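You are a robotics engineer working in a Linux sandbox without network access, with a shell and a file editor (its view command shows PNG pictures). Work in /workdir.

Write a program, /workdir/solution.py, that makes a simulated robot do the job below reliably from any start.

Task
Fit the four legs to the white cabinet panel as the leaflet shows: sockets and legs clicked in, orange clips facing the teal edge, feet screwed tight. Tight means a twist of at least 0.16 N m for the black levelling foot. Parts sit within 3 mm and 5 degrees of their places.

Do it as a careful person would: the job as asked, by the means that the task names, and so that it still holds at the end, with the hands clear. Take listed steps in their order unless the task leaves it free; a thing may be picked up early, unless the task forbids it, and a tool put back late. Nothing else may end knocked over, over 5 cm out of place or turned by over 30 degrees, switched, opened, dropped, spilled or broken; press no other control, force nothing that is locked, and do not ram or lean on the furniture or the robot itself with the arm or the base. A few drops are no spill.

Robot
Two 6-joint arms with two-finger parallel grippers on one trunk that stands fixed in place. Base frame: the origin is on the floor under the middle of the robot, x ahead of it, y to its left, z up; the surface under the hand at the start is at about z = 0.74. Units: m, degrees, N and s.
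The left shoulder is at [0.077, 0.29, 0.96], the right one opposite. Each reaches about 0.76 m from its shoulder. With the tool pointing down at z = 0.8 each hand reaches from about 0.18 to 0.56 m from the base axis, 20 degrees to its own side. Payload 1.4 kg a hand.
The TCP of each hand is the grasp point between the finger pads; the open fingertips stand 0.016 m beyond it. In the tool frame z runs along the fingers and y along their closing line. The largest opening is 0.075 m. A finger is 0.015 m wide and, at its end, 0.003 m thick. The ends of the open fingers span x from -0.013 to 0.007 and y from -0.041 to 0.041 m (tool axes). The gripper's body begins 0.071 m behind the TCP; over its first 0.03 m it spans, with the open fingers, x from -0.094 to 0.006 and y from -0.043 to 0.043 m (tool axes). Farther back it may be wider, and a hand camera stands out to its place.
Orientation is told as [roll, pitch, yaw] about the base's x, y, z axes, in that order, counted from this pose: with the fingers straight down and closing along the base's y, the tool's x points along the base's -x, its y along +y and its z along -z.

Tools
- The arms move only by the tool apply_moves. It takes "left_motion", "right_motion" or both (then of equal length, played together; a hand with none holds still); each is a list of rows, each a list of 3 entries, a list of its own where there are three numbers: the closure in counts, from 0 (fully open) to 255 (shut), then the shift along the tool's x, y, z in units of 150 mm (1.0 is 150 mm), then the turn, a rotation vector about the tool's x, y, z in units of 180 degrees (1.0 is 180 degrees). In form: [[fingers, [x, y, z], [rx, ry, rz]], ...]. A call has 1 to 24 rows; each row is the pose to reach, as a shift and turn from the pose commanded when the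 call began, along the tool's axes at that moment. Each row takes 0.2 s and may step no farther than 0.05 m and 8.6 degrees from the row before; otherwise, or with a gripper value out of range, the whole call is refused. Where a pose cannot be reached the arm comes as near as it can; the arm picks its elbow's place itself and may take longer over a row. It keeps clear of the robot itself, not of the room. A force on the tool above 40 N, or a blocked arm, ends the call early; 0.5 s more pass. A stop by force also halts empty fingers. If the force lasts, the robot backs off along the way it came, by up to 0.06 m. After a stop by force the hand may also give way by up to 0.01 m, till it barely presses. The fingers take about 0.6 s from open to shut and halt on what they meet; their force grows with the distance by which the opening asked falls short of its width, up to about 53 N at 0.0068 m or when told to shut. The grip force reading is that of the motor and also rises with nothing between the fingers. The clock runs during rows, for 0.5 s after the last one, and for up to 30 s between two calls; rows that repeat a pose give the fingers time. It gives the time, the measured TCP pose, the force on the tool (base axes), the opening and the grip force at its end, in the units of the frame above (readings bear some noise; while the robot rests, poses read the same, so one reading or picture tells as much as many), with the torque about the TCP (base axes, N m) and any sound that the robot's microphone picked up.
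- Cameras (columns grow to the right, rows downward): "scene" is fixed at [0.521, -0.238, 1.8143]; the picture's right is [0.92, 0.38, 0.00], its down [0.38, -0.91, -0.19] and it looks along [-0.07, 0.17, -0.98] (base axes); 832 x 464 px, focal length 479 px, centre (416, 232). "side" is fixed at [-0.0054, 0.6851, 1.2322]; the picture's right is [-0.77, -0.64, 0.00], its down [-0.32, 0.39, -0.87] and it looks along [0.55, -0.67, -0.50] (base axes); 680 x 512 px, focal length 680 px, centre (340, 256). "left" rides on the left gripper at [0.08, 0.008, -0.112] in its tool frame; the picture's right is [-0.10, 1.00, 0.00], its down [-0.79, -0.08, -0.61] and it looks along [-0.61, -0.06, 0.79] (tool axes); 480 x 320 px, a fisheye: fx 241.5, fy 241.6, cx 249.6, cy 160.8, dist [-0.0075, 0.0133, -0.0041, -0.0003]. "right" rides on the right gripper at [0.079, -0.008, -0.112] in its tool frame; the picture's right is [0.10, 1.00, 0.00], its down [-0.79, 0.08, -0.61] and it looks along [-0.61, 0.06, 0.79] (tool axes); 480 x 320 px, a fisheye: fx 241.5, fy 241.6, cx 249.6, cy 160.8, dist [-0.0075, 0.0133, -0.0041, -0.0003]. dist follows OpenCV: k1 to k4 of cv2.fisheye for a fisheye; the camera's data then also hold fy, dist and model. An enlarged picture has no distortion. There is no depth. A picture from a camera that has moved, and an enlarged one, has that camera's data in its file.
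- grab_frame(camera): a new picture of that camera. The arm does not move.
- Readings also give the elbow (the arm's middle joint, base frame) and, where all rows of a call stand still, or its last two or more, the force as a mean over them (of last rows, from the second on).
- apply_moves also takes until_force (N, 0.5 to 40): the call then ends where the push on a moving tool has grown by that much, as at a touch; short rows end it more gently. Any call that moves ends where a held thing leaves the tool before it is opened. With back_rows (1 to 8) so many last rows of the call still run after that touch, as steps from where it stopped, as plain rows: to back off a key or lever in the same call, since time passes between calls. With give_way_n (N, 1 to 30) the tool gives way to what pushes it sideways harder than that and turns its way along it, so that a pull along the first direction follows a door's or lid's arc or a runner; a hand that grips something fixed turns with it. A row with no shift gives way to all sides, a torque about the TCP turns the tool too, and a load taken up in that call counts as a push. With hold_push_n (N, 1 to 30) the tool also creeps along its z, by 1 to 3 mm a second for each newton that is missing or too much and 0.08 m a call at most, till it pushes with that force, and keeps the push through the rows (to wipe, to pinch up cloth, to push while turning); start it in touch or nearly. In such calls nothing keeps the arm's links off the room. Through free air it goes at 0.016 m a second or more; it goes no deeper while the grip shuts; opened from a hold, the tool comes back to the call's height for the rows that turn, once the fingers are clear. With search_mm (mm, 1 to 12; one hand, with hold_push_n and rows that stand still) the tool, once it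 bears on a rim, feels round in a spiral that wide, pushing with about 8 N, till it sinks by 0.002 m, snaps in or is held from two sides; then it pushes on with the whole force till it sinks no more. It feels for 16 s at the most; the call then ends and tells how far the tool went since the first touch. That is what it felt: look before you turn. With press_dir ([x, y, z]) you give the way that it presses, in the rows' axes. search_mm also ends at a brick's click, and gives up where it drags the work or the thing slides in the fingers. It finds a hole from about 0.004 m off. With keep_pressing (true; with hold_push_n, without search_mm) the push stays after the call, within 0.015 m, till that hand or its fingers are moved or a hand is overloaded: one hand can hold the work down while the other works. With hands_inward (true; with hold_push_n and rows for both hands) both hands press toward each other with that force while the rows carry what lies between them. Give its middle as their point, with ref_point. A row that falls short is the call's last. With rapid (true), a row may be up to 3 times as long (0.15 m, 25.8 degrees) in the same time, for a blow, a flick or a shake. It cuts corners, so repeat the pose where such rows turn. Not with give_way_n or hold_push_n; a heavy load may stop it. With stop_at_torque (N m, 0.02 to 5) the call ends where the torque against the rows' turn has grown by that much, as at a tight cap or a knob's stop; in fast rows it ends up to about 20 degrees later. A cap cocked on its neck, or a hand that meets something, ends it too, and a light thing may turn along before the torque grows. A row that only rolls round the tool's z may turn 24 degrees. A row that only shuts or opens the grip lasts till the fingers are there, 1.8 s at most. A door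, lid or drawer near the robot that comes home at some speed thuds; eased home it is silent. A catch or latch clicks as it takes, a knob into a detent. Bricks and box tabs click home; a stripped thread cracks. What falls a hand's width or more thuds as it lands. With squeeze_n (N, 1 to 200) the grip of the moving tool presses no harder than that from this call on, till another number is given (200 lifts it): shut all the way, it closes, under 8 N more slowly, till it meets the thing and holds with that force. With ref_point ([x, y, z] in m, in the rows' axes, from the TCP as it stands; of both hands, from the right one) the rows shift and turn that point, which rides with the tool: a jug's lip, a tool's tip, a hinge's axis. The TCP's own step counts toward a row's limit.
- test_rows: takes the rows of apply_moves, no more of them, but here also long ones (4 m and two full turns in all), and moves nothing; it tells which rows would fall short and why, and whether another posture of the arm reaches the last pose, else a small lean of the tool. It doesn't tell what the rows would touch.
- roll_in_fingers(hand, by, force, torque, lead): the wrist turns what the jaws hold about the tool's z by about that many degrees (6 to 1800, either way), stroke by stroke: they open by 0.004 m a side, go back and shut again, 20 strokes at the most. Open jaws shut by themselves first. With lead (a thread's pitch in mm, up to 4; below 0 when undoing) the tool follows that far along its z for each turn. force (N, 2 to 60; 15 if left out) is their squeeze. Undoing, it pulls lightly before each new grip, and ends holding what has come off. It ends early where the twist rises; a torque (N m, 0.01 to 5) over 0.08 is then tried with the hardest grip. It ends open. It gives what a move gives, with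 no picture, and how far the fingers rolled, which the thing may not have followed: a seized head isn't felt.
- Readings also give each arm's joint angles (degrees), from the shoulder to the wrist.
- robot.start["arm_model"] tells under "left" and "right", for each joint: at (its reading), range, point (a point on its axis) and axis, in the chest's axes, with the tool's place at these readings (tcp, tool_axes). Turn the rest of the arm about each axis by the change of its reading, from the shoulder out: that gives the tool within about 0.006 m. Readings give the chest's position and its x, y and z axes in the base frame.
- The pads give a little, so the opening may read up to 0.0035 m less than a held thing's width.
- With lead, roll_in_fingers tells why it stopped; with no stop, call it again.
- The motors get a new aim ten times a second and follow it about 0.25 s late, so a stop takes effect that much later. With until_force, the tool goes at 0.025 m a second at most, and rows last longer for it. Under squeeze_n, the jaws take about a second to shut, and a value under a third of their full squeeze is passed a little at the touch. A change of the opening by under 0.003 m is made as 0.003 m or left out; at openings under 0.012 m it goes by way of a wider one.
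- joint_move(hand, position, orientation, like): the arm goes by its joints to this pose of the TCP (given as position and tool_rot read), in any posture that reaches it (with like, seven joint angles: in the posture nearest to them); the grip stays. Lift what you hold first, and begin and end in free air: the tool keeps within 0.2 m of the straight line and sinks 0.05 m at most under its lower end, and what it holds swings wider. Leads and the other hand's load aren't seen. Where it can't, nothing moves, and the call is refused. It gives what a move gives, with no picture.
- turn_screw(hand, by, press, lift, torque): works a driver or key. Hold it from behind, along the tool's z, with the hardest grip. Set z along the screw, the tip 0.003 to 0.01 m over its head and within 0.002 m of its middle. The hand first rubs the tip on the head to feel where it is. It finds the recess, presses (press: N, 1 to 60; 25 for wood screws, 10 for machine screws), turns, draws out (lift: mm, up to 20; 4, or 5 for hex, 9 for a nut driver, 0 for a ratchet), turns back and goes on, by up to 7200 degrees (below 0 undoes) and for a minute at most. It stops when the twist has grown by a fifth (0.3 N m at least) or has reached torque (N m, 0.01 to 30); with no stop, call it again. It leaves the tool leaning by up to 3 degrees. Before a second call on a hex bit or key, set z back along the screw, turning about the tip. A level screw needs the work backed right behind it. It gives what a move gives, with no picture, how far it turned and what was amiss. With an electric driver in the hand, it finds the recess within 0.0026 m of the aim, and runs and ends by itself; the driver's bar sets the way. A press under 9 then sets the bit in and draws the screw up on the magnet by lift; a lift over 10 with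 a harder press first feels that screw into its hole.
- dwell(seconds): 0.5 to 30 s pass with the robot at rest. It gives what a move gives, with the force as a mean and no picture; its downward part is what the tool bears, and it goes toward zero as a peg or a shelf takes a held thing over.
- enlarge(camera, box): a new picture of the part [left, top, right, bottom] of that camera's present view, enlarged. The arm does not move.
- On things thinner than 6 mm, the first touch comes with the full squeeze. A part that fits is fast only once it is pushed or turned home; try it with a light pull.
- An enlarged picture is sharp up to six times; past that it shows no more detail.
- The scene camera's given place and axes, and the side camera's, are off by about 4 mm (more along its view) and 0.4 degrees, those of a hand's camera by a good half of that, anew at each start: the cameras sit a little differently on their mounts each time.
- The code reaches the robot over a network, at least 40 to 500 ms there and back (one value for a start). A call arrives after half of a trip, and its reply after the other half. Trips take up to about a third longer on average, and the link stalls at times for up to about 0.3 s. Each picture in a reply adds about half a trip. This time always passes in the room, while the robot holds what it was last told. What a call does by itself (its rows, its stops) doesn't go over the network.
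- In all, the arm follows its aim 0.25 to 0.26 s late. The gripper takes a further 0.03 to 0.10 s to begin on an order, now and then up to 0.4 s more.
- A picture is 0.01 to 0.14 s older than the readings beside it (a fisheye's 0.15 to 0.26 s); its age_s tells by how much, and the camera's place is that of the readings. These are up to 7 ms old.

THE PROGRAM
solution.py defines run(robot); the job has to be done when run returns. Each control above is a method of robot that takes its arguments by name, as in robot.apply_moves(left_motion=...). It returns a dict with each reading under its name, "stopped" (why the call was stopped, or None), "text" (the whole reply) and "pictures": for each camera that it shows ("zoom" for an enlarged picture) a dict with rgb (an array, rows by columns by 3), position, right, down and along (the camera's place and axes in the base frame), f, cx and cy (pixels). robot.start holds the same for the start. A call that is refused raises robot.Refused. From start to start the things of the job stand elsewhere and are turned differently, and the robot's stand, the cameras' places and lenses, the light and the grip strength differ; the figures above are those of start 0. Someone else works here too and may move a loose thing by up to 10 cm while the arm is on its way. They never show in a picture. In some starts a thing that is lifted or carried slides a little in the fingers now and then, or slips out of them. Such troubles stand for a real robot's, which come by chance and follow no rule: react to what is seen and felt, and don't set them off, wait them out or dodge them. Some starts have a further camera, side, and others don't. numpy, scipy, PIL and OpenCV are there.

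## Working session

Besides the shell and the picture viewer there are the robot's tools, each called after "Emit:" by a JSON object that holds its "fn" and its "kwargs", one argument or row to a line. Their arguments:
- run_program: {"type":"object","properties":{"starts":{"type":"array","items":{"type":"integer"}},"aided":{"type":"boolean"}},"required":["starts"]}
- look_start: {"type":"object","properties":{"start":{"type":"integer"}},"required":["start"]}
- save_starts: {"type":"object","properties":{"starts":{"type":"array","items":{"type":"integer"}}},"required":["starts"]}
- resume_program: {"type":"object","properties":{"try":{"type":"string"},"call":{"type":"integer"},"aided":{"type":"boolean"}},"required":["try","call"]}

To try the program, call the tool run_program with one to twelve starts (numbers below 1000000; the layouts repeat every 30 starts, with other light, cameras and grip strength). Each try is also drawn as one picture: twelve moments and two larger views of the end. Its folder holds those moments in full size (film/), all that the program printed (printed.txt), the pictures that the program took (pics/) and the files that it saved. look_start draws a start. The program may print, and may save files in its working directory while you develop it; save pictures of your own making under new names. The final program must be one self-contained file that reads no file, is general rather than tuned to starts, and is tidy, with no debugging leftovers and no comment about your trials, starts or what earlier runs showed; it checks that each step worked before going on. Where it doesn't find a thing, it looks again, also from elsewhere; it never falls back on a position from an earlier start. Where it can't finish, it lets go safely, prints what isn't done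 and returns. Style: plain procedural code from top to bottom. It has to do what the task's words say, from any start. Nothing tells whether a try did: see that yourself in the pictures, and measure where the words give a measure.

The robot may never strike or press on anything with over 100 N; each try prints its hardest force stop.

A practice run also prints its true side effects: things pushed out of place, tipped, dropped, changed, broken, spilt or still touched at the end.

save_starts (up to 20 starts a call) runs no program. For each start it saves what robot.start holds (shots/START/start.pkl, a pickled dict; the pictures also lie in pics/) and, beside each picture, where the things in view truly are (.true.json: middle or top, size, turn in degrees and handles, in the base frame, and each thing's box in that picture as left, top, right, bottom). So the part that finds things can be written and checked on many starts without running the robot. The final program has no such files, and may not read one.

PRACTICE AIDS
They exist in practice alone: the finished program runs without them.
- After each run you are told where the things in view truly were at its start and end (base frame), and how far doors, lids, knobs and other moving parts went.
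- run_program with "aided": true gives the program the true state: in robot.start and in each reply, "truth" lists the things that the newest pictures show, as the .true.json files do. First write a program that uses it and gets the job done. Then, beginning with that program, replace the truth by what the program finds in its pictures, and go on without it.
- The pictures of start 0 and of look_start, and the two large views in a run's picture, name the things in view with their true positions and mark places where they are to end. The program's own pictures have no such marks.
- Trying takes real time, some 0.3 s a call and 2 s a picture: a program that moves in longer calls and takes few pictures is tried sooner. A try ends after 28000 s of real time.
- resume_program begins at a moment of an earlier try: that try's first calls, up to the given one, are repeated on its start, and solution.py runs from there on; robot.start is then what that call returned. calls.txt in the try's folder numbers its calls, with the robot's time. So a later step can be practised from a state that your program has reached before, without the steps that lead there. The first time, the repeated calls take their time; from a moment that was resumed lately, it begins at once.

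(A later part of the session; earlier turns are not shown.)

```bash
cd /workdir && cat src/d_plan.py
```

```text
# ---------------------------------------------------------------- keeping clear

# Balls that stand for a part in the hand: x, y, z, radius.
PART_BALLS = {
    "socket": [(0, 0, 0.02, 0.028)],
    "leg": [(0, 0, z, 0.018) for z in (0.012, 0.037, 0.063, 0.088)],
    "clip": [(0, 0, 0.008, 0.023), (0.036, -0.015, 0.008, 0.012), (0.036, 0.015, 0.008, 0.012)],
    "foot": [(0, 0, 0.02, 0.028)],
}
# Balls along the arm: the link, then x, y, z, radius.
ARM_BALLS = np.array([(2, 0, 0, 0.1, 0.045), (2, 0, 0, 0.18, 0.042), (3, 0, 0, 0, 0.042), (4, 0, 0, 0, 0.04),
                      (4, -0.036, 0, 0, 0.032), (5, 0, 0, 0.04, 0.035)])


def hand_balls(gap):
    """Balls that fill the gripper and its camera: x, y, z in the tool frame, radius, and the room it should have."""
    balls = []
    for count, z in enumerate((0.0145, 0.006, -0.006, -0.02, -0.036, -0.05), 2):
        radius = np.interp(z, (-0.055, 0.016), (0.011, 0.0015))
        front = np.interp(z, (-0.052, 0.016), (-0.094, -0.007))
        balls += [(x, side * (gap / 2 + radius), z, radius, 0.0042 - 0.08 * z)
                  for x in np.linspace(front + 1.4 * radius, 0.006 - radius, count) for side in (-1, 1)]
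    balls += [(x, y, -0.077, 0.016, 0.009) for x in (-0.08, -0.056, -0.032, -0.008) for y in (-0.029, 0, 0.029)]
    balls += [(x, y, -0.1, 0.016, 0.011) for x in (-0.08, -0.044, -0.008) for y in (-0.029, 0.029)]
    balls += [(x, 0, -0.125, 0.013, 0.01) for x in (0.01, 0.033, 0.056)]
    camera = carry(shift(0.086, 0, -0.117) @ spin("y", -38 * DEG), box_corners((-0.008, -0.016, -0.008, 0.008, 0.016, 0.008)))
    return np.array(balls + [(*corner, 0.006, 0.009) for corner in camera])


def obstacles(without=None):
    return [thing for thing in JOB["fixtures"] + JOB["loose"] + JOB["fitted"] + [JOB["panel"]] if thing is not without]


def distance_to(things, points):
    """How far each point is from the nearest of the things, up to 0.1 m."""
    flat = points.reshape(-1, 3)
    nearest = np.full(len(flat), 0.1)
    for thing in things:
        hull = carry(thing["pose"], hull_points(thing["kind"]))
        near = np.arange(len(flat))
        for axis in (2, 1, 0):
            values = flat[near, axis]
            near = near[(values > hull[:, axis].min() - 0.07) & (values < hull[:, axis].max() + 0.07)]
        if len(near):
            nearest[near] = np.minimum(nearest[near], distance(thing["kind"], carry(inverse(thing["pose"]), flat[near])))
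    return nearest.reshape(points.shape[:-1])


def clearances(hand, q, balls, things):
    """For each row of motor angles, the room round each of these balls and of the arm's, and what it should be."""
    frames = true_links(hand, q)
    points = [carry(frames[:, 6], balls[:, :3])] + [carry(frames[:, int(ball[0])], ball[1:4])[:, None]
                                                    for ball in ARM_BALLS]
    room = distance_to(things, np.concatenate(points, 1))
    for link, size in ((1, UPPER_ARM), (2, FOREARM)):
        local = carry(inverse(frames[:, link]), points[0])
        local[..., 2] -= np.clip(local[..., 2], 0, size)
        room[:, :len(balls)] = np.minimum(room[:, :len(balls)], length(local) - 0.042)
    return room - np.append(balls[:, 3], ARM_BALLS[:, 4]), np.append(balls[:, 4], [0.012] * len(ARM_BALLS))


def rate(hand, tools, gap, things, ways=((0, 0),), costs=0.0):
    """Add to the costs of tool poses for tight places and joints; inf rules a pose out.

    Each pose is tried raised and drawn back along the fingers by each pair of lengths in ways.
    """
    flat = tools.reshape(-1, 4, 4)
    worst = np.where(np.isfinite(costs) & (tools[..., 2, 2] < 0.2), 0, np.inf).ravel()
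    for up, back in ways:
        alive = np.flatnonzero(np.isfinite(worst))
        q = motor_angles(hand, shift(z=up) @ flat[alive] @ shift(z=-back))
        worst[alive[slack(q) < 0]] = np.inf
        alive, q = alive[slack(q) >= 0], q[slack(q) >= 0]
        room, wanted = clearances(hand, q, hand_balls(gap), things)
        ease = (room / wanted).min(1)
        cost = 6 * np.maximum(1.3 - ease, 0) ** 2 + 2 * np.maximum(1 - slack(q) / (12 * DEG), 0) ** 2
        worst[alive] = np.maximum(worst[alive], np.where((room > 0.4 * wanted - 0.0008).all(1), cost, np.inf))
    return costs + worst.reshape(tools.shape[:-2])


def route(hand, start, goal, gap, held, margin=0.025):
    """Waypoints from start to goal (motor angles) that keep the margin from all things, or None."""
    balls, things = hand_balls(gap), obstacles()
    if held:
        extra = np.array(PART_BALLS[held["kind"]])
        balls = np.vstack([balls, np.c_[carry(held["grip"], extra[:, :3]), extra[:, 3], extra[:, 3]]])
    ends = np.array([start, goal])
    at_ends = clearances(hand, ends, balls, things)[0].min(1)

    def is_clear(q):
        moved = vector_of((inverse(links(hand, ends)[:, None, 6]) @ links(hand, q)[:, 6]).reshape(-1, 4, 4))
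        away = (length(moved[:, :3]) + 0.1 * length(moved[:, 3:])).reshape(2, -1)
        need = np.minimum((at_ends[:, None] - 0.002 + 0.15 * away).min(0), margin)
        return clearances(hand, q, balls, things)[0].min(1) > need

    known = {}

    def is_open(first, second):
        key = first.tobytes() + second.tobytes()
        if key not in known:
            known[key] = is_clear(np.linspace(first, second, int(np.abs(second - first).max() / 0.04) + 4)[1:-1]).all()
        return known[key]

    if is_open(start, goal):
        return [goal]
    vias = [start + share * (goal - start) - (0, back, fold, 0, 0, 0) for share in (0, 0.15, 0.5, 0.85, 1)
            for back in (0.12, 0.25, 0.45, 0.7) for fold in (-0.25, 0, 0.15)]
    vias = np.vstack([vias, ends.repeat(40, 0) + JOB["chance"].normal((0, -0.2, 0, 0, 0, 0), 0.2, (80, 6))])
    vias = vias[slack(vias) > 0]
    vias = vias[is_clear(vias)]
    weights = np.array([1, 1, 1, 0.5, 0.4, 0.25])
    lengths = length((vias - start) * weights)[:, None] + length((vias[:, None] - vias) * weights) + length(
        (vias - goal) * weights) - 0.15 * np.eye(len(vias))
    for first, second in zip(*np.unravel_index(np.argsort(lengths, axis=None), lengths.shape)):
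        way = [start, vias[first], vias[second], goal]
        if all(is_open(way[k], way[k + 1]) for k in (0, 2, 1)):
            return way[1:]
        if len(known) > 400:
            break
    return None


# ---------------------------------------------------------------- choosing grips

WIDTH = {"socket": 0.044, "leg": 0.032, "clip": 0.044, "foot": 0.0556}
OPENING = {"socket": 0.060, "leg": 0.041, "clip": 0.060, "foot": 0.072}
# Heights of a part's lower end over the panel: where it meets its hole or leg, and where it then comes to rest.
RIM = {"socket": 0.0, "leg": 0.028, "clip": 0.105, "foot": 0.105}
SEAT = {"socket": -0.012, "leg": 0.005, "clip": 0.028, "foot": 0.096}
HOVER, LIFT, DRAG = 0.045, 0.018, 0.065


def grips(kind, awkward=False):
    """Tool poses in a part's frame, by the turn about its axis and the style of grip, and what each costs.

    A style is a tilt from the axis, a height on it, and how far the tool stays short of it.
    """
    styles = []
    for tilt in np.arange(-90, 91, 3.75 if awkward and kind != "leg" else 7.5) * DEG:
        tip = 0.008 * np.cos(tilt) + 0.007 * abs(np.sin(tilt))
        height, short = {"socket": (0.02 + tip, 0.008), "clip": (0.004 + tip, 0.008), "foot": (0.029, 0.004),
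                         "leg": (0.078, 0.007)}[kind]
        styles.append((tilt, height, short, 0 if kind == "leg" else 0.6 * tilt**2))
        if awkward and kind != "leg" and abs(tilt) > 30 * DEG:
            styles.append((tilt, height, 0.013, 2 + 0.6 * tilt**2))
    if awkward and kind == "leg":
        styles += [(side * tilt * DEG, height, short, 300 * (short - 0.007) + 1) for side in (-1, 1)
                   for tilt in range(45, 150, 15) for height in (0.015, 0.05, 0.085) for short in (0.007, 0.011, 0.0145)]
    tilt, height, short, costs = np.array(styles).T
    azimuth = np.arange(0, 360, 7.5 if awkward else 10)[:, None] * DEG
    tools = shift(z=height) @ spin("z", azimuth) @ pointing(0, tilt) @ shift(z=-short)
    balls = hand_balls(WIDTH[kind] + 0.005)
    tried = tools if kind == "clip" else tools[:1]
    fits = (distance(kind, carry(tried, balls[:, :3])) - balls[:, 3]).min(-1) > 0.0015
    return tools, np.where(fits, costs, np.inf) + 0 * azimuth


def seat(kind, hole):
    return JOB["panel"]["pose"] @ shift(*HOLES[hole]) @ shift(z=SEAT[kind])


def strain(hand, tools, force):
    """The cost of pressing down with that force, by how far the soft joints have to be wound up.

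    The robot refuses an aim that lies in its own body, even if the hand never gets there.
    """
    wound = motor_angles(hand, tools, -force * UP)
    cost = (np.abs(wound - motor_angles(hand, tools)).max(-1) / (13 * DEG)) ** 4
    body = [thing for thing in JOB["fixtures"] if thing["kind"] in ("beam", "mast", "shoulder")]
    room = clearances(hand, wound.reshape(-1, 6), hand_balls(0.04)[-35:], body)[0].min(1).reshape(cost.shape)
    return np.where((slack(wound) > -2 * DEG) & (room > 0.015), np.minimum(cost, 4), 5)


def placing_costs(hand, kind, hole, tools, costs=0.0):
    """The costs of putting a part in at this hole, for tool poses given in its frame."""
    tools, top = seat(kind, hole) @ tools, RIM[kind] - SEAT[kind] + 0.03
    ways = [(up, 0) for up in np.linspace(0, top, int(top / 0.03) + 2)]
    costs = rate(hand, tools, OPENING[kind], obstacles(), ways, costs)
    return costs + (strain(hand, tools, 24) if kind == "socket" else 1 - tools[..., 2, 2] ** 2)


def picking_costs(hand, part, tools, costs=0.0):
    """The costs of taking a part up or putting it down, for tool poses given in its frame."""
    tools, gap, things = part["pose"] @ tools, OPENING[part["kind"]], obstacles(part)
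    costs = np.where(tools[..., 2, 2] < -0.4, costs, np.inf)
    costs = rate(hand, tools, gap, things + [part], ((0, 0), (0, 0.02), (0, HOVER)), costs)
    return np.maximum(costs, rate(hand, tools, gap, things, ((LIFT, 0), (LIFT, 0.03)), usable(costs)))


def usable(costs):
    return np.where(np.isinf(costs), np.inf, 0.0)


def turned_freely(kind, costs):
    """A round part may be put down with any turn about its axis."""
    return costs if kind == "clip" else costs.min(0)


def tilt_of(pose):
    return np.arccos(np.clip(pose[2, 2], -1, 1)) / DEG


def free_spots(part):
    """The part in poses in which it could be put down for a new grip, at the roomiest spots near the arms."""
    kind = part["kind"]
    points = np.stack(np.meshgrid(np.arange(0.26, 0.62, 0.02), np.arange(-0.5, 0.5, 0.02), TABLE + 0.02), -1)
    points = points.reshape(-1, 3)[on_table(points.reshape(-1, 3), 0.07)]
    on_panel = np.abs(carry(inverse(JOB["panel"]["pose"]), points)[:, :2] / (0.06, 0.09)).max(1) < 1
    things = [thing for thing in obstacles(part) if thing["kind"] not in ("table", "panel")]
    room = np.where(on_panel, distance_to(things, points + 0.02 * UP), distance_to(things + [JOB["panel"]], points))
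    merits = np.where(room > (0.058 if kind == "leg" else 0.046), np.minimum(room, 0.07), -np.inf)
    merits -= 0.05 * length(points[:, :2] - (0.38, 0)) + JOB["chance"].uniform(0, 0.005, len(points))
    spots = []
    while np.isfinite(merits.max()) and len(spots) < 6:
        spots.append(points[merits.argmax()])
        merits[length(points - spots[-1]) < 0.08] = -np.inf
    tilts = (90,) if kind == "leg" else [tilt for tilt in RESTS[kind] if tilt == 0 or 60 < tilt < tilt_of(part["pose"]) + 20]
    return [{"kind": kind, "pose": resting(kind, spot, tilt, azimuth * DEG)} for spot in spots for tilt in tilts
            for azimuth in (range(0, 360, 45) if tilt or kind == "clip" else [0])]


def best_of(costs):
    """The least of the costs, with a little chance in it so that a second try goes another way, and its index."""
    costs = costs + JOB["chance"].uniform(0, 0.02 + 0.3 * JOB["setbacks"], costs.shape)
    return costs.min(), np.unravel_index(costs.argmin(), costs.shape)


def misses_at(part):
    """How often a part has been missed at this place."""
    return sum(length(middle(part["kind"], part["pose"]) - point) < 0.02 for point in JOB["misses"])


def pick_options(parts, awkward):
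    """Each hand on each of the parts, with the costs of its grips; doubtful parts cost more."""
    options = []
    for part in parts:
        doubt = 3 * misses_at(part) + 2 * (part.get("merit", 99) < 30)
        options += [(hand, part, picking_costs(hand, part, *grips(part["kind"], awkward)) + doubt) for hand in HANDS]
    return [option for option in options if np.isfinite(option[2]).any()]


def staging_plans(options, placing):
    """Plans to put one of the parts down where a better grip can be had; placing holds the costs from then on."""
    plans = []
    for hand in HANDS:
        mine = [option for option in options if option[0] == hand]
        if not mine:
            continue
        kind = mine[0][1]["kind"]
        (tools, costs), (plain_tools, plain_costs) = grips(kind, True), grips(kind)
        easiest = turned_freely(kind, np.min([option[2] for option in mine], 0))
        for spot in free_spots(mine[0][1]):
            worthwhile = (np.abs((spot["pose"] @ tools)[..., 2, 1]) < 0.1) & (easiest < easiest.min() + 4)
            putting = turned_freely(kind, picking_costs(hand, spot, tools, np.where(worthwhile, 0, np.inf)))
            if np.isfinite(putting).any():
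                onward = min(picking_costs(other, spot, plain_tools, plain_costs + placing[other]).min() for other in HANDS)
                onward = 4 + min(onward, 30 + tilt_of(spot["pose"]) / 10)
                plans += [{"cost": best_of(picking + putting + onward)[0], "hand": hand, "part": part, "tools": tools,
                           "costs": costs + putting, "spot": spot} for _, part, picking in mine]
    return plans


def drag_plans(part):
    """Plans to pull a part out of an awkward place with the shut fingertips, set behind it or into its ring."""
    kind, chance, count = part["kind"], JOB["chance"], 40000
    centre, things = middle(kind, part["pose"]), obstacles(part)
    if kind == "leg" and not 60 < tilt_of(part["pose"]) < 120:
        return []
    swerve = chance.uniform(-80, 80, count) * DEG
    ways = spin("z", np.arctan2(-0.5 * centre[1], 0.42 - centre[0]) + swerve)[:, :3, 0]
    tips = centre + chance.uniform(-0.036, 0.036, (count, 1)) * part["pose"][:3, 2] * (kind == "leg")
    tips -= ways * chance.uniform(0, 0.012 if kind == "clip" else 0.05, (count, 1))
    tips[:, 2] = chance.uniform(support(centre)[0] + 0.003, centre[2] + 0.004, count)
    tools = shift(*tips.T) @ pointing(chance.uniform(-90, 90, count) * DEG, chance.uniform(0, 65, count) * DEG)
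    tools = tools @ spin("z", chance.uniform(-120, 120, count) * DEG) @ shift(z=-0.016)
    costs = swerve**2 + 200 * (tips[:, 2] - TABLE) + 3 * np.abs(ways @ part["pose"][:3, 2])
    for step in (0.025, DRAG - 0.01):
        room = distance_to([thing for thing in things if thing["kind"] != "table"], centre + step * ways)
        costs += 100 * np.maximum(0.04 - room, 0)
    plans = []
    for hand in HANDS:
        total = rate(hand, tools, 0, things + [part], ((0, 0), (0, 0.015), (0, HOVER)), costs)
        total = np.maximum(total, rate(hand, shift(*(DRAG * ways).T) @ tools, 0, things, ((0, 0), (0, 0.03)),
                                       costs + usable(total)))
        if np.isfinite(total).any():
            cost, index = best_of(total)
            plans.append({"cost": 12 + cost, "hand": hand, "part": part, "tool": tools[index], "way": ways[index]})
    return plans


def choose(kind, hole):
    """The best plan for getting a part of this kind to the hole, or at least nearer to it."""
    parts, plans, placing = [part for part in JOB["loose"] if part["kind"] == kind], [], {}

    def least():
        return min((plan["cost"] for plan in plans), default=np.inf)

    for awkward in (False, True):
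        if least() < 7:
            break
        tools, costs = grips(kind, awkward)
        options = pick_options(parts, awkward)
        if awkward and kind == "leg":
            break
        placing[awkward] = {hand: turned_freely(kind, placing_costs(hand, kind, hole, tools, usable(costs)))
                            for hand in HANDS}
        for hand, part, picking in options:
            way = length(part["pose"][:2, 3] - seat(kind, hole)[:2, 3])
            plans.append({"cost": best_of(picking + placing[awkward][hand] + way)[0], "hand": hand, "part": part,
                          "tools": tools, "costs": costs + placing[awkward][hand]})
    if least() > 7:
        plans += staging_plans(options, placing[False])
    if least() > 14:
        plans += [plan for part in parts for plan in drag_plans(part)]
    if np.isinf(least()):
        raise Setback(f"no {kind} can be reached")
    return min(plans, key=lambda plan: plan["cost"])
```

```bash
cd /workdir && sed -n 1,350p src/e_job.py
```

```text
# ---------------------------------------------------------------- moving about

PARK = {"left": np.array([80, -10, 105, 80, 0, 0]) * DEG, "right": np.array([-80, -10, 105, 80, 0, 0]) * DEG}


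def apart(first, second):
    """The distance and the angle between two poses."""
    change = vector_of((inverse(first) @ second).reshape(-1, 4, 4)).reshape(np.shape(second)[:-2] + (6,))
    return length(change[..., :3]), length(change[..., 3:])


def follow_route(hand, goal, gap, margin):
    arm = ARM[hand]
    arm["haven"] = None
    if not arm["held"] and gap < gap_of(hand):
        set_fingers(hand, gap)
    for share in (1, 0.6, 0.3):
        way = route(hand, read_angles(hand), goal, gap_of(hand), arm["held"], margin * share)
        if way:
            move(hand, way, share * (0.7 if arm["held"] else 1), rest=2)
            return
    raise Setback(f"no clear way for the {hand} arm")


def park(hand):
    if np.abs(read_angles(hand) - PARK[hand]).max() > 0.1:
        follow_route(hand, PARK[hand], FULL_GAP, 0.04)
        joint_move(hand, PARK[hand])


def travel(hand, tool, gap=0.0, margin=0.025):
    """Go round all that is in the way to this pose, with the other arm parked; an empty hand opens to the gap."""
    park(HANDS[hand == "left"])
    follow_route(hand, motor_angles(hand, tool), gap, margin)
    ARM[hand]["haven"] = tool
    if ARM[hand]["held"]:
        check_grip(hand)
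    else:
        set_fingers(hand, gap)


def straight(start, goal):
    """Poses along a straight line, without its start."""
    change = vector_of(inverse(start) @ goal)
    count = int(max(length(change[:3]) / 0.012, length(change[3:]) / (4 * DEG))) + 1
    return np.array([start @ pose_of(change * share) for share in np.arange(1, count + 1) / count])


def nudge(hand, tool):
    """Go straight to a pose near by, aiming past it by the joints' friction. Returns how far off the tool ends."""
    q, wanted = read_angles(hand), motor_angles(hand, straight(tool_pose(hand), tool))
    if slack(wanted).min() < -2 * DEG:
        raise Setback(f"the {hand} arm does not reach there")
    lag = np.clip(ARM[hand]["aim"] - q, -1.2 * DEG, 1.2 * DEG)
    move(hand, wanted + np.clip(lag + 3 * (wanted - q), np.minimum(lag, -FRICTION), np.maximum(lag, FRICTION)), rest=1)
    return tool_pose(hand)[:3, 3] - tool[:3, 3]


def steer(hand, tool, tolerance=0.01):
    """Go straight to a pose near by, and correct till the tool is that near."""
    for _ in range(4):
        miss = length(nudge(hand, tool))
        if miss < tolerance:
            return
    if miss > tolerance + 0.006:
        raise Setback(f"the {hand} hand is held up")


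def pushing(hand, tool, *forces):
    """Motor angles that keep the tool in this pose while its downward push runs through these values."""
    steps = np.concatenate([np.linspace(low, high, int(abs(high - low) / 3) + 2)[1:]
                            for low, high in zip(forces, forces[1:])])
    return np.array([motor_angles(hand, tool, -force * UP) for force in steps])


def relax(hand):
    """Take the push off the tool where it is."""
    drive(hand, [read_angles(hand)], pace=0.7, rest=1)


def check_grip(hand):
    kind = ARM[hand]["held"]["kind"]
    if gap_of(hand) < 0.01:
        ARM[hand]["held"] = None
        raise Setback(f"the {kind} is not in the fingers")
    if not -0.005 < gap_of(hand) - WIDTH[kind] < 0.002:
        raise Setback(f"the {kind} sits badly in the fingers")


def let_go(hand):
    kind, ARM[hand]["held"] = ARM[hand]["held"]["kind"], None
    set_fingers(hand, min(max(OPENING[kind], gap_of(hand) + 0.008), FULL_GAP))


# ---------------------------------------------------------------- looking

MARKS = np.concatenate([top_corners("panel"), HOLES])


def screens():
    """The things behind which loose parts cannot be made out."""
    return JOB["fitted"] + [thing for thing in JOB["fixtures"] if thing["kind"] in ("leaflet", "beam")]


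def survey():
    """Look at the whole table from above, with both arms parked."""
    for hand in HANDS:
        park(hand)
    whole = scene_view()
    find_panel(whole)
    JOB["fixtures"] = find_fixtures(whole)
    view = sharp_scene(whole)
    hide(view, JOB["fitted"])
    panel = fit(view, "panel", JOB["panel"]["pose"], (0.005, 0.005, 0.01, 0.003, 0.003, 0.05),
                (0.003, 0.002, 0.001, 0.001))["pose"]
    if not JOB["scene_lift"]:
        JOB["scene_lift"] = PANEL_TOP - panel[2, 3]
        view["pose"] = shift(z=JOB["scene_lift"]) @ view["pose"]
    move_panel(panel)
    JOB["scene_eye"] = view["pose"][:3, 3]
    hidden = [part for part in JOB["loose"] if part.get("hidden")]
    JOB["loose"] = hidden + parts_in(view, screens() + hidden)


def viewpoints(hand, points, count):
    """Tool poses, as unlike each other as can be, from which the hand's camera takes in these points."""
    chance, trials = JOB["chance"], 12000
    places = points.mean(0) + chance.uniform((-0.2, -0.35, 0.17), (0.08, 0.35, 0.27), (trials, 3))
    tools = shift(*places.T) @ pointing(chance.uniform(-np.pi, np.pi, trials), chance.uniform(-35, 55, trials) * DEG)
    pixels = fisheye_pixels(hand, tools, points)
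    tools = tools[((pixels > (85, 20)) & (pixels < (415, 230))).all((1, 2)) & (places[:, 0] > 0.27)]
    tools = tools[slack(motor_angles(hand, tools)) > 8 * DEG]
    q = motor_angles(hand, tools)
    room = clearances(hand, q, hand_balls(0), obstacles())[0]
    free = clearances(hand, q, hand_balls(0), [])[0]
    roomy = (room >= np.minimum(free, 0.05)).all(1) & (free.min(1) > 0.02)
    tools, q = tools[roomy], q[roomy]
    if not len(q):
        return []
    chosen = [np.argmin(length(q - np.median(q, 0)))]
    while len(chosen) < count:
        chosen.append(np.argmax(length(q[:, None] - q[chosen]).min(1)))
    return tools[chosen]


def solve_errors(hand, sights):
    """Find the arm's errors that best explain how the panel was seen. Returns each sight's miss, in rad."""
    q, on_camera, seen = map(np.array, zip(*sights))

    def misses(shares):
        errors = shares * ERROR_SPREAD
        cameras = true_links(hand, q, errors)[:, 6] @ ARM[hand]["camera"] @ pose_of(errors[18:]) @ on_camera
        return np.append((unit(carry(inverse(cameras) @ JOB["panel"]["pose"], MARKS)) - seen) / 0.002, shares)

    result = least_squares(misses, ARM[hand]["errors"] / ERROR_SPREAD, loss="soft_l1", f_scale=2)
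    ARM[hand]["errors"] = result.x * ERROR_SPREAD
    return 0.002 * np.sqrt((result.fun[:-len(ERROR_SPREAD)].reshape(len(q), -1) ** 2).mean(1))


def calibrate(hand):
    """Look at the panel from many sides, to learn how the arm differs from its readings."""
    sights, misses = [], []
    ARM[hand]["errors"] = np.zeros(len(ERROR_SPREAD))
    corners = carry(JOB["panel"]["pose"], top_corners("panel"))
    for tool in viewpoints(hand, corners, 10):
        travel(hand, tool, margin=0.05)
        view, pose = hand_view(hand, corners, 25), JOB["panel"]["pose"]
        hide(view, [])
        if len(sights) < 3:
            pose = rough_match(view, "panel", pose, 0.07)[0]
        panel = fit(view, "panel", pose, (0.02, 0.02, 0.02, 0.08, 0.08, 0.08),
                    (0.03, 0.03, 0.02, 0.015, 0.01, 0.006, 0.004, 0.002, 0.001, 0.001))
        if panel["share"] > 0.7:
            rays = unit(carry(inverse(view["pose"]) @ panel["pose"], MARKS))
            sights.append((read_angles(hand), view["on_camera"], rays))
            misses = solve_errors(hand, sights)
    if np.sum(np.less(misses, 0.005)) < 8:
        raise Setback(f"the {hand} hand's pictures of the panel do not agree")


def outline(thing):
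    return carry(thing["pose"], hull_points(thing["kind"]))


def look_at(hand, part):
    """Find a loose part anew with the hand's camera."""
    kind, centre = part["kind"], middle(part["kind"], part["pose"])
    view = hand_view(hand, outline(part), 30)
    hide(view, [other for other in JOB["loose"] + JOB["fitted"] if other is not part])
    seen = match(view, kind, centre, 0.014, [part["pose"]])
    if not is_seen(seen):
        JOB["misses"].append(centre)
        part["hidden"] = False
        raise Setback(f"the {kind} is not where it was")
    part["pose"] = seen["pose"]


def held_part(hand):
    held = ARM[hand]["held"]
    return {"kind": held["kind"], "pose": tool_pose(hand) @ held["grip"]}


def look_in_hand(hand):
    """See how the part sits in the fingers, where it can slide and swing but not move sideways."""
    held, tool = ARM[hand]["held"], tool_pose(hand)
    view = hand_view(hand, outline(held_part(hand)), 25)
    view["plain"] = False
    hide(view, [])
    spread = (0.005, 0.001, 0.005, 0.02, 0.2, 0.1 if held["kind"] == "clip" else 0.02)

    guesses = [tool @ shift(x, 0, z) @ spin("y", swing * DEG) @ held["grip"] for swing in range(-24, 25, 6)
               for x, z in ((0, 0), (-0.007, 0), (0.007, 0), (0, -0.007), (0, 0.007))]
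    trials = [fit(view, held["kind"], guess, spread, (0.004, 0.003, 0.002, 0.002, 0.001, 0.001), tool[:3, :3])
              for guess in guesses]
    seen = max(trials, key=lambda part: part["merit"] - apart(tool @ held["grip"], part["pose"])[1] / (2 * DEG))
    if seen["share"] > 0.55 and seen["outline"] > 25:
        held["grip"] = inverse(tool) @ seen["pose"]


def stack_at(hole):
    return [part for part in JOB["fitted"] if part["hole"] == hole]


def look_at_panel(hand, hole):
    """A picture of a hole and what stands in it, and how far the panel is off as this arm sees it from here."""
    panel = JOB["panel"]["pose"]
    marks = np.vstack([circle(0.09, 0, 8), 0.13 * UP * bool(stack_at(hole))])
    view = hand_view(hand, carry(panel, HOLES[hole] + marks))
    view["plain"] = False
    if ARM[hand]["held"]:
        view["hidden"].append(project(view, outline(held_part(hand))))
    hide(view, JOB["loose"] + JOB["fitted"])
    seen = fit(view, "panel", panel, (0.005, 0.005, 0.002, 0.015, 0.015, 0.03),
               (0.01, 0.007, 0.005, 0.003, 0.002, 0.001))
    if (1 - seen["share"]) * seen["outline"] > 4 + 0.2 * seen["outline"]:
        raise Setback("the panel is not where it was")
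    return view, seen["pose"] @ inverse(panel)


def see_fitted(view, part, poses, spread):
    """The best fit of a fitted part from these guesses. One that is missing before it is fast is struck off."""
    hide(view, [other for other in JOB["loose"] + JOB["fitted"]
                if other.get("hole") != part["hole"] or other["kind"] != part["kind"] and top_of(other) > top_of(part)])
    seen = max((fit(view, part["kind"], pose, spread, (0.006, 0.004, 0.003, 0.002, 0.001, 0.001)) for pose in poses),
               key=lambda trial: trial["merit"])
    aside = carry(inverse(poses[0]), middle(part["kind"], seen["pose"]))[:2]
    if seen["outline"] > 20 and seen["share"] < 0.55 or length(aside) > 0.007:
        part["doubts"] += 1
        if part["doubts"] > 1 and not part["fast"]:
            JOB["fitted"] = [other for other in JOB["fitted"] if other is not part]
        raise Setback(f"the {part['kind']} does not stand in its place")
    return seen["pose"]


def top_of(part):
    return SEAT[part["kind"]] + HEIGHT[part["kind"]]


def look_at_hole(hand, hole):
    """How far the hole, or the top of what stands in it, is off as this arm sees it from here: a shift and turn."""
    view, change = look_at_panel(hand, hole)
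    point = carry(JOB["panel"]["pose"], HOLES[hole])
    found = carry(change, point)
    if stack_at(hole):
        part = max(stack_at(hole), key=top_of)
        spread = (0.001, 0.001, 0.001, 0.02, 0.02, 0.01) if part["fast"] else (0.002, 0.002, 0.006, 0.05, 0.05, 0.01)
        seen = see_fitted(view, part, [change @ part["pose"]], spread)
        point, found = (carry(pose, HEIGHT[part["kind"]] * UP) for pose in (part["pose"], seen))
    return shift(*found) @ spin("z", heading(change)) @ shift(*-point)


def look_at_clip(hand, clip):
    """See which way a fitted clip faces. Returns how far the panel is off as this arm sees it from here."""
    view, change = look_at_panel(hand, clip["hole"])
    guesses = change @ clip["pose"] @ spin("z", np.arange(0, 360, 12) * DEG)
    seen = see_fitted(view, clip, guesses, (0.001, 0.001, 0.003, 0.02, 0.02, 0.2))
    clip["pose"] = clip["pose"] @ spin("z", heading(inverse(guesses[0]) @ seen))
    return change


def in_sight(eye, points):
    """Which of the points nothing hides from the eye."""
    hits = [first_hit(thing["kind"], carry(inverse(thing["pose"]), eye), unit(points - eye) @ thing["pose"][:3, :3])
            for thing in JOB["fixtures"] + JOB["fitted"]]
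    return np.min(np.where(np.greater(hits, 0), hits, np.inf), 0) > length(points - eye) - 0.005


def look_over(points):
    """Take a hand to where its camera best sees these points. Returns which hand, or None."""
    options = []
    for hand in HANDS:
        for tool in viewpoints(hand, points, 16):
            eye = carry(tool, ARM[hand]["camera"][:3, 3])
            options.append((in_sight(eye, points).mean() - length(eye - points.mean(0)), hand, tool))
    if not options:
        return None
    _, hand, tool = max(options, key=lambda option: option[0])
    travel(hand, tool, margin=0.04)
    return hand


def search(kind):
    """Look over the table with the hands' cameras, first where the scene camera is blind, till such a part is found."""
    patch = np.stack(np.meshgrid(*[np.linspace(-0.08, 0.08, 5)] * 2, 0.0), -1).reshape(-1, 3)
    points = np.stack(np.meshgrid(np.arange(0.18, 0.81, 0.02), np.arange(-0.6, 0.6, 0.02), TABLE + 0.02), -1)
    points = points.reshape(-1, 3)[on_table(points.reshape(-1, 3), 0.01)]
    points = points[distance_to([thing for thing in obstacles() if thing["kind"] != "table"], points) > 0.02]
    needs = 1.0 + 5 * ~in_sight(JOB["scene_eye"], points) + JOB["chance"].uniform(0, JOB["setbacks"], len(points))
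    near = np.abs(points[:, None] - points).max(-1) < 0.085
    while needs.sum() > 30:
        index = np.argmax(near @ needs)
        needs[near[index]] = 0
        hand = look_over(points[near[index]])
        if hand:
            view = hand_view(hand, points[index] + 1.5 * patch)
            found = [dict(part, hidden=True) for part in parts_in(view, screens() + JOB["loose"])
                     if part["kind"] == kind and part["share"] > 0.78]
            JOB["loose"] += found
            if found:
                return


# ---------------------------------------------------------------- handling loose parts

def pick(hand, part, tools, costs):
    """Take the part with the best of these grips, as seen from close by. Returns whether one of them fits."""
    kind, looked = part["kind"], False
    for _ in range(4):
        turns = apart(tool_pose(hand), part["pose"] @ tools)[1]
        cost, index = best_of(picking_costs(hand, part, tools, costs) + 8 * looked * np.minimum(turns, 0.5))
        if np.isinf(cost):
            return False
        tool = part["pose"] @ tools[index]
        if looked and turns[index] < 15 * DEG:
            break
        travel(hand, tool @ shift(z=-HOVER), OPENING[kind])
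        look_at(hand, part)
        looked = True
    else:
        raise Setback(f"the {kind} does not lie still")
    if apart(tool_pose(hand), tool @ shift(z=-HOVER))[1] > 3 * DEG:
        steer(hand, tool @ shift(z=-HOVER), 0.005)
    if kind == "clip":
        tool = shift(z=-0.002) @ tool
    steer(hand, tool @ shift(z=-0.02), 0.002)
    steer(hand, tool, 0.0015)
    grip = inverse(tool_pose(hand)) @ part["pose"]
    set_fingers(hand, 0)
```

```bash
cd /workdir && sed -n 351,700p src/e_job.py
```

```text
    if not -0.005 < gap_of(hand) - WIDTH[kind] < 0.002:
        JOB["misses"].append(middle(kind, part["pose"]))
        set_fingers(hand, FULL_GAP if gap_of(hand) > WIDTH[kind] else OPENING[kind])
        steer(hand, tool @ shift(z=-HOVER), 0.01)
        raise Setback(f"the fingers missed the {kind}")
    grip = spin("x", np.arcsin(grip[1, 2]) * np.sign(grip[2, 2])) @ grip if abs(grip[2, 2]) > 0.7 else spin(
        "z", -np.arcsin(grip[1, 2]) * np.sign(grip[0, 2])) @ grip
    grip[1, 3] = 0
    ARM[hand]["held"] = {"kind": kind, "grip": grip, "from": part["pose"]}
    JOB["loose"] = [other for other in JOB["loose"] if other is not part]
    steer(hand, shift(z=LIFT) @ tool, 0.007)
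    steer(hand, shift(z=LIFT) @ tool @ shift(z=-0.03), 0.01)
    check_grip(hand)
    return True


def put_down(hand, spots):
    """Put the held part down at the first of these poses that suits the grip, if need be from just above it."""
    held = ARM[hand]["held"]
    kind = held["kind"]
    turns = spin("z", np.arange(0, 1 if kind == "clip" else 360, 5) * DEG)
    for above, pose in ((above, pose) for above in (0, 0.005, 0.012, 0.025) for pose in spots):
        raised = {"kind": kind, "pose": shift(z=above) @ pose}
        cost, index = best_of(picking_costs(hand, raised, turns @ inverse(held["grip"])))
        if np.isfinite(cost):
            break
    else:
        raise Setback(f"there is no place to put the {kind} down")
    travel(hand, shift(z=LIFT) @ raised["pose"] @ turns[index] @ inverse(held["grip"]) @ shift(z=-0.03))
    look_in_hand(hand)
    tool = raised["pose"] @ turns[index] @ inverse(held["grip"])
    steer(hand, shift(z=LIFT) @ tool, 0.003)
    steer(hand, shift(z=-0.002) @ tool, 0.004)
    let_go(hand)
    JOB["loose"].append({"kind": kind, "pose": pose})
    steer(hand, tool @ shift(z=-HOVER), 0.01)


def drag(hand, part, tool, way):
    """Pull a part along the table with the shut fingertips."""
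    travel(hand, tool @ shift(z=-HOVER))
    before = middle(part["kind"], part["pose"])
    look_at(hand, part)
    tool = shift(*(middle(part["kind"], part["pose"]) - before)[:2]) @ tool
    steer(hand, tool @ shift(z=-0.02), 0.0015)
    steer(hand, tool, 0.002)
    for share in (0.1, 0.3, 0.6, 1):
        pulled = shift(*DRAG * share * way) @ tool
        steer(hand, pulled, 0.004)
    steer(hand, shift(*-0.004 * way) @ pulled @ shift(z=-0.03))


# ---------------------------------------------------------------- fitting

def insert(hand, hole):
    """Put the held part in at this hole, or on what stands there, and let go of it."""
    held, snaps = ARM[hand]["held"], JOB["snaps"]
    kind = held["kind"]
    top = RIM[kind] - SEAT[kind]
    turns = spin("z", np.arange(0, 1 if kind == "clip" else 360, 5) * DEG)
    look_in_hand(hand)
    for attempt in range(3):
        tools = turns @ inverse(held["grip"])
        cost, index = best_of(placing_costs(hand, kind, hole, tools))
        if np.isinf(cost):
            break
        travel(hand, shift(z=top + 0.03) @ seat(kind, hole) @ tools[index])
        look_in_hand(hand)
        tool = look_at_hole(hand, hole) @ seat(kind, hole) @ turns[index] @ inverse(held["grip"])
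        for peck in range(5 + 3 * attempt):
            aside = shift(*0.0014 * np.sqrt(peck) * spin("z", 2.4 * peck + attempt)[:3, 0])
            if enters(hand, aside @ shift(z=top) @ tool) and sinks(hand, tool, snaps):
                relax(hand)
                JOB["fitted"].append({"kind": kind, "pose": seat(kind, hole), "hole": hole, "doubts": 0,
                                      "fast": JOB["snaps"] > snaps})
                let_go(hand)
                steer(hand, shift(z=top + 0.03) @ tool, 0.012)
                return
        steer(hand, shift(z=top + 0.03) @ tool, 0.01)
        check_grip(hand)
    raise Setback(f"the {kind} does not go in")


def lean_on(hand, tool, force):
    """From about this pose, push down with that force. Returns how far below the pose the tool gets."""
    lag = ARM[hand]["aim"] - motor_angles(hand, tool)
    move(hand, lag + pushing(hand, tool, 0, force), 0.6, rest=2)
    return tool[2, 3] - tool_pose(hand)[2, 3]


def enters(hand, tool):
    """Set the held part on the rim, where the tool has this pose, and push lightly. Returns whether it gives way."""
    steer(hand, shift(z=0.005) @ tool, 0.003)
    for _ in range(4):
        miss = nudge(hand, shift(z=-0.001) @ tool)
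        if length(miss[:2]) < 0.001 and miss[2] < 0.001 or miss[2] < -0.003:
            break
    if lean_on(hand, tool, 8 if ARM[hand]["held"]["kind"] == "socket" else 5) > 0.0035:
        return True
    relax(hand)
    return False


def sinks(hand, tool, snaps):
    """Bring a part that has entered down toward its seat, where the tool has this pose. Returns whether it goes."""
    kind = ARM[hand]["held"]["kind"]
    if kind == "socket":
        press(hand, tool, snaps)
        return True
    offset = tool_pose(hand)[:3, 3] - tool[:3, 3]
    tool, goal = shift(*offset[:2] / 2) @ tool, 0.007 if kind == "leg" else 0.0
    for level in np.linspace(offset[2], goal, int(max(offset[2], 0) / 0.02) + 2)[1:]:
        if nudge(hand, shift(z=level) @ tool)[2] > 0.004 and lean_on(hand, shift(z=level) @ tool, 4) < -0.005:
            relax(hand)
            return False
    return True


def press(hand, tool, snaps):
    """Press down ever harder, easing off each time, till there is one more snap than this."""
    rest = 0
    for force in (14, 18, 22, 26, 30, 35):
        if JOB["snaps"] > snaps:
            return
        tool = shift(z=tool_pose(hand)[2, 3] - tool[2, 3] - 0.002) @ tool
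        stopped = drive(hand, pushing(hand, tool, rest, force, force, force, 6), 0.8)
        rest = 0 if stopped else 6


def reach_for(part, tools, costs, gap, ways):
    """Bring the better hand near a fitted part, for the best of these poses. Returns the hand and that pose."""
    tools = part["pose"] @ tools
    rated = np.array([rate(hand, tools, gap, obstacles(), ways, costs(hand, tools)) for hand in HANDS])
    cost, (side, *index) = best_of(rated)
    if np.isinf(cost):
        raise Setback(f"the {part['kind']} cannot be reached")
    hand, tool = HANDS[side], tools[tuple(index)]
    travel(hand, shift(z=ways[-1][0]) @ tool @ shift(z=-ways[-1][1]), gap)
    return hand, tool


def click_in(part):
    """Press a leg home with the shut fingertips, or a socket in the grip."""
    kind, snaps = part["kind"], JOB["snaps"]
    if kind == "leg":
        tools = shift(z=HEIGHT["leg"]) @ pointing(np.arange(0, 360, 10)[:, None] * DEG, np.arange(-35, 46, 5) * DEG) @ shift(z=-0.016)
        costs, gap = 0, 0
    else:
        (tools, costs), gap = grips(kind), OPENING[kind]
    hand, tool = reach_for(part, tools, lambda hand, tools: costs + strain(hand, tools, 26), gap, ((0.008, 0), (0.05, 0)))
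    tool = look_at_hole(hand, part["hole"]) @ tool
    steer(hand, shift(z=0.012) @ tool, 0.002)
    nudge(hand, shift(z=-0.002) @ tool)
    set_fingers(hand, 0)
    press(hand, tool, snaps)
    relax(hand)
    part["fast"] = JOB["snaps"] > snaps
    set_fingers(hand, gap)
    steer(hand, shift(z=0.04) @ tool, 0.01)
    if not part["fast"]:
        raise Setback(f"the {kind} does not click in")


def best_strokes(foot):
    """The hand and the run of poses round the foot, clockwise from above, that turn it best."""
    tools, costs = grips("foot", True)
    tools, best = seat("foot", foot["hole"]) @ tools[::-1], (np.inf,)
    for hand in HANDS:
        rated = rate(hand, tools, OPENING["foot"], obstacles(), ((0, 0), (-0.012, 0), (0.035, 0)), costs)
        for count in range(4, 23):
            runs = np.max([np.roll(rated, -step, 0) for step in range(count)], 0) + 40 / (count - 1)
            cost, (first, style) = best_of(runs)
            if cost < best[0]:
                best = cost, hand, np.roll(tools, -first, 0)[:count, style]
    if np.isinf(best[0]):
        raise Setback("the foot cannot be turned")
    return best[1:]


def screw_tight(foot):
    """Turn the foot down stroke by stroke, slowly toward the end, till two strokes in turn meet a firm twist."""
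    hand, tools = best_strokes(foot)
    travel(hand, shift(z=0.035) @ tools[0], OPENING["foot"])
    change = look_at_hole(hand, foot["hole"])
    tools, axis, firm = change @ tools, change @ foot["pose"], 0
    first = foot.get("turned", 0.0)
    foot.setdefault("turned", 0.0)
    while firm < 2:
        if foot["turned"] > 5 * 360 * DEG:
            raise Setback("the foot does not come tight")
        left = 2.7 * 360 * DEG - foot["turned"]
        step = 7.5 * DEG if left > 30 * DEG and not firm else 2 * DEG
        span = min((len(tools) - 1) * 7.5 * DEG, 22 * step, left if step > 2 * DEG else np.inf)
        angles = np.linspace(0, span, int(np.ceil(span / step - 1e-6)) + 1)
        stroke = shift(z=-(np.minimum(foot["turned"] + angles, 6 * np.pi) - min(first, 6 * np.pi)) / (2 * np.pi) * 0.004) @ axis @ spin(
            "z", -angles) @ inverse(axis) @ tools[0]
        steer(hand, stroke[0], 0.0015)
        set_fingers(hand, 0)
        if abs(gap_of(hand) - WIDTH["foot"]) > 0.004:
            set_fingers(hand, OPENING["foot"])
            raise Setback("the fingers missed the foot")
        start, aims = tool_pose(hand), motor_angles(hand, stroke, -3 * UP)
        move(hand, aims[:1])
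        stopped = drive(hand, aims[1:], rest=1, stop_at_torque=0.22)
        turned = -vector_of(tool_pose(hand) @ inverse(start))[5]
        foot["turned"] += turned
        firm = firm + 1 if stopped and (not firm or turned < 10 * DEG) else 1 if stopped else 0
        relax(hand)
        set_fingers(hand, OPENING["foot"])
        move(hand, motor_angles(hand, stroke[:int(turned / angles[1]) + 1][::-1][::int(7.5 * DEG / step)]))
    foot["fast"] = True
    steer(hand, shift(z=0.035) @ tools[0], 0.01)


def turn_clip(clip):
    """See that a fitted clip faces the teal edge, and turn it on its leg where it does not."""
    home = seat("clip", clip["hole"])
    hand = look_over(carry(clip["pose"], box_corners(BOXES["clip"][1])))
    if hand:
        look_at_clip(hand, clip)
    for _ in range(6):
        askew = heading(inverse(home) @ clip["pose"])
        if hand and abs(askew) < 2.5 * DEG:
            clip["fast"] = True
            return
        turn = home @ spin("z", -np.clip(askew, -30 * DEG, 30 * DEG)) @ inverse(home)
        others, ways = obstacles(clip), ((0, 0), (0, 0.025), (0, 0.05), (0, 0.08))
        tools, costs = grips("clip", True)

        def turning_costs(hand, tools):
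            return rate(hand, turn @ tools, OPENING["clip"], others, ways, rate(hand, tools, WIDTH["clip"], others, costs=costs))

        hand, tool = reach_for(clip, tools, turning_costs, OPENING["clip"], ways)
        grip = inverse(clip["pose"]) @ tool
        change = look_at_clip(hand, clip)
        tool, askew = change @ clip["pose"] @ grip, heading(inverse(home) @ clip["pose"])
        turned = change @ clip["pose"] @ spin("z", -np.clip(askew, -35 * DEG, 35 * DEG)) @ grip
        steer(hand, tool @ shift(z=-0.02), 0.002)
        steer(hand, tool, 0.0012)
        set_fingers(hand, 0)
        nudge(hand, turned)
        set_fingers(hand, OPENING["clip"])
        steer(hand, turned @ shift(z=-0.08))
        look_at_clip(hand, clip)
    raise Setback("the clip does not stay facing the teal edge")


def fit_part(kind, hole):
    """Get a part of this kind to the hole and make it fast, going on from wherever that stands."""
    for turn in range(8):
        part = next((part for part in JOB["fitted"] if (part["kind"], part["hole"]) == (kind, hole)), None)
        if part:
            if not part.get("fast"):
                {"socket": click_in, "leg": click_in, "clip": turn_clip, "foot": screw_tight}[kind](part)
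            return
        if not any(part["kind"] == kind for part in JOB["loose"]) or (JOB["setbacks"] % 4, turn) == (3, 0):
            search(kind)
        plan = choose(kind, hole)
        hand = plan["hand"]
        if "way" in plan:
            drag(hand, plan["part"], plan["tool"], plan["way"])
            survey()
        elif pick(hand, plan["part"], plan["tools"], plan["costs"]):
            if "spot" in plan:
                put_down(hand, [plan["spot"]["pose"]] + other_spots(hand))
            else:
                insert(hand, hole)
    raise Setback(f"no good grip on a {kind} was found")


def other_spots(hand):
    held = ARM[hand]["held"]
    return [spot["pose"] for spot in free_spots({"kind": held["kind"], "pose": held["from"]})] + [held["from"]]


def withdraw(hand):
    """Take the hand off whatever it touches, straight back to where it last stood free."""
    arm = ARM[hand]
    haven, arm["haven"] = arm["haven"], None
    if gap_of(hand) < 0.01:
        arm["held"] = None
    if haven is not None:
        relax(hand)
        if arm["fingers"] == 255 and gap_of(hand) > 0.01 and not arm["held"]:
            set_fingers(hand, min(gap_of(hand) + 0.015, FULL_GAP))
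        nudge(hand, haven)


def recover():
    """Draw the hands back, put down what they hold and look at the table anew."""
    for hand in HANDS:
        withdraw(hand)
        if ARM[hand]["held"]:
            put_down(hand, other_spots(hand))
    survey()


def persist(step, *arguments):
    """Try a step till it works, each new try from a fresh start. Returns whether it did."""
    for JOB["setbacks"] in range(9):
        try:
            if JOB["setbacks"]:
                recover()
            step(*arguments)
            return True
        except (Setback, JOB["robot"].Refused) as trouble:
            print(f"Setback: {trouble}.")
    return False


def begin(robot):
    """Note where the cameras sit on the hands, and park both arms."""
    JOB.update(robot=robot, readings=robot.start, chance=np.random.default_rng(0), snaps=0, scene_lift=0.0,
               panel={"kind": "panel", "pose": np.eye(4)}, fixtures=[], loose=[], fitted=[], misses=[])
    for hand in HANDS:
        picture = robot.start["pictures"][hand]
        ARM[hand] = {"errors": np.zeros(len(ERROR_SPREAD)), "fingers": 0, "held": None, "haven": None,
                     "camera": inverse(read_pose(hand)) @ camera_pose(picture),
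                     "lens": np.array([picture["f"], picture["cx"], picture["cy"]])}
    for hand in HANDS:
        joint_move(hand, PARK[hand])


def fitting_order():
    """The leaflet's steps, each from the farthest hole to the nearest; holes 2 and 3 lie by the teal edge."""
    places = carry(JOB["panel"]["pose"], HOLES)
    holes = np.argsort(-np.min([length(places - SHOULDER[hand]) for hand in HANDS], 0))
    return [(kind, int(hole)) for kind in ("socket", "leg", "clip", "foot") for hole in holes if kind != "clip" or hole > 1]


def run(robot):
    begin(robot)
    if not (persist(survey) and all(persist(calibrate, hand) for hand in HANDS)):
        print("Nothing is done: the work could not be seen well enough.")
        return
    todo = fitting_order()
    while todo and persist(fit_part, *todo[0]):
        todo.pop(0)
    for part in JOB["fitted"]:
        if part["kind"] == "clip" and not todo and not persist(turn_clip, part):
            todo.append(("clip", part["hole"]))
    persist(survey)
    print(f"Not done: {todo}" if todo else "All done.")
```

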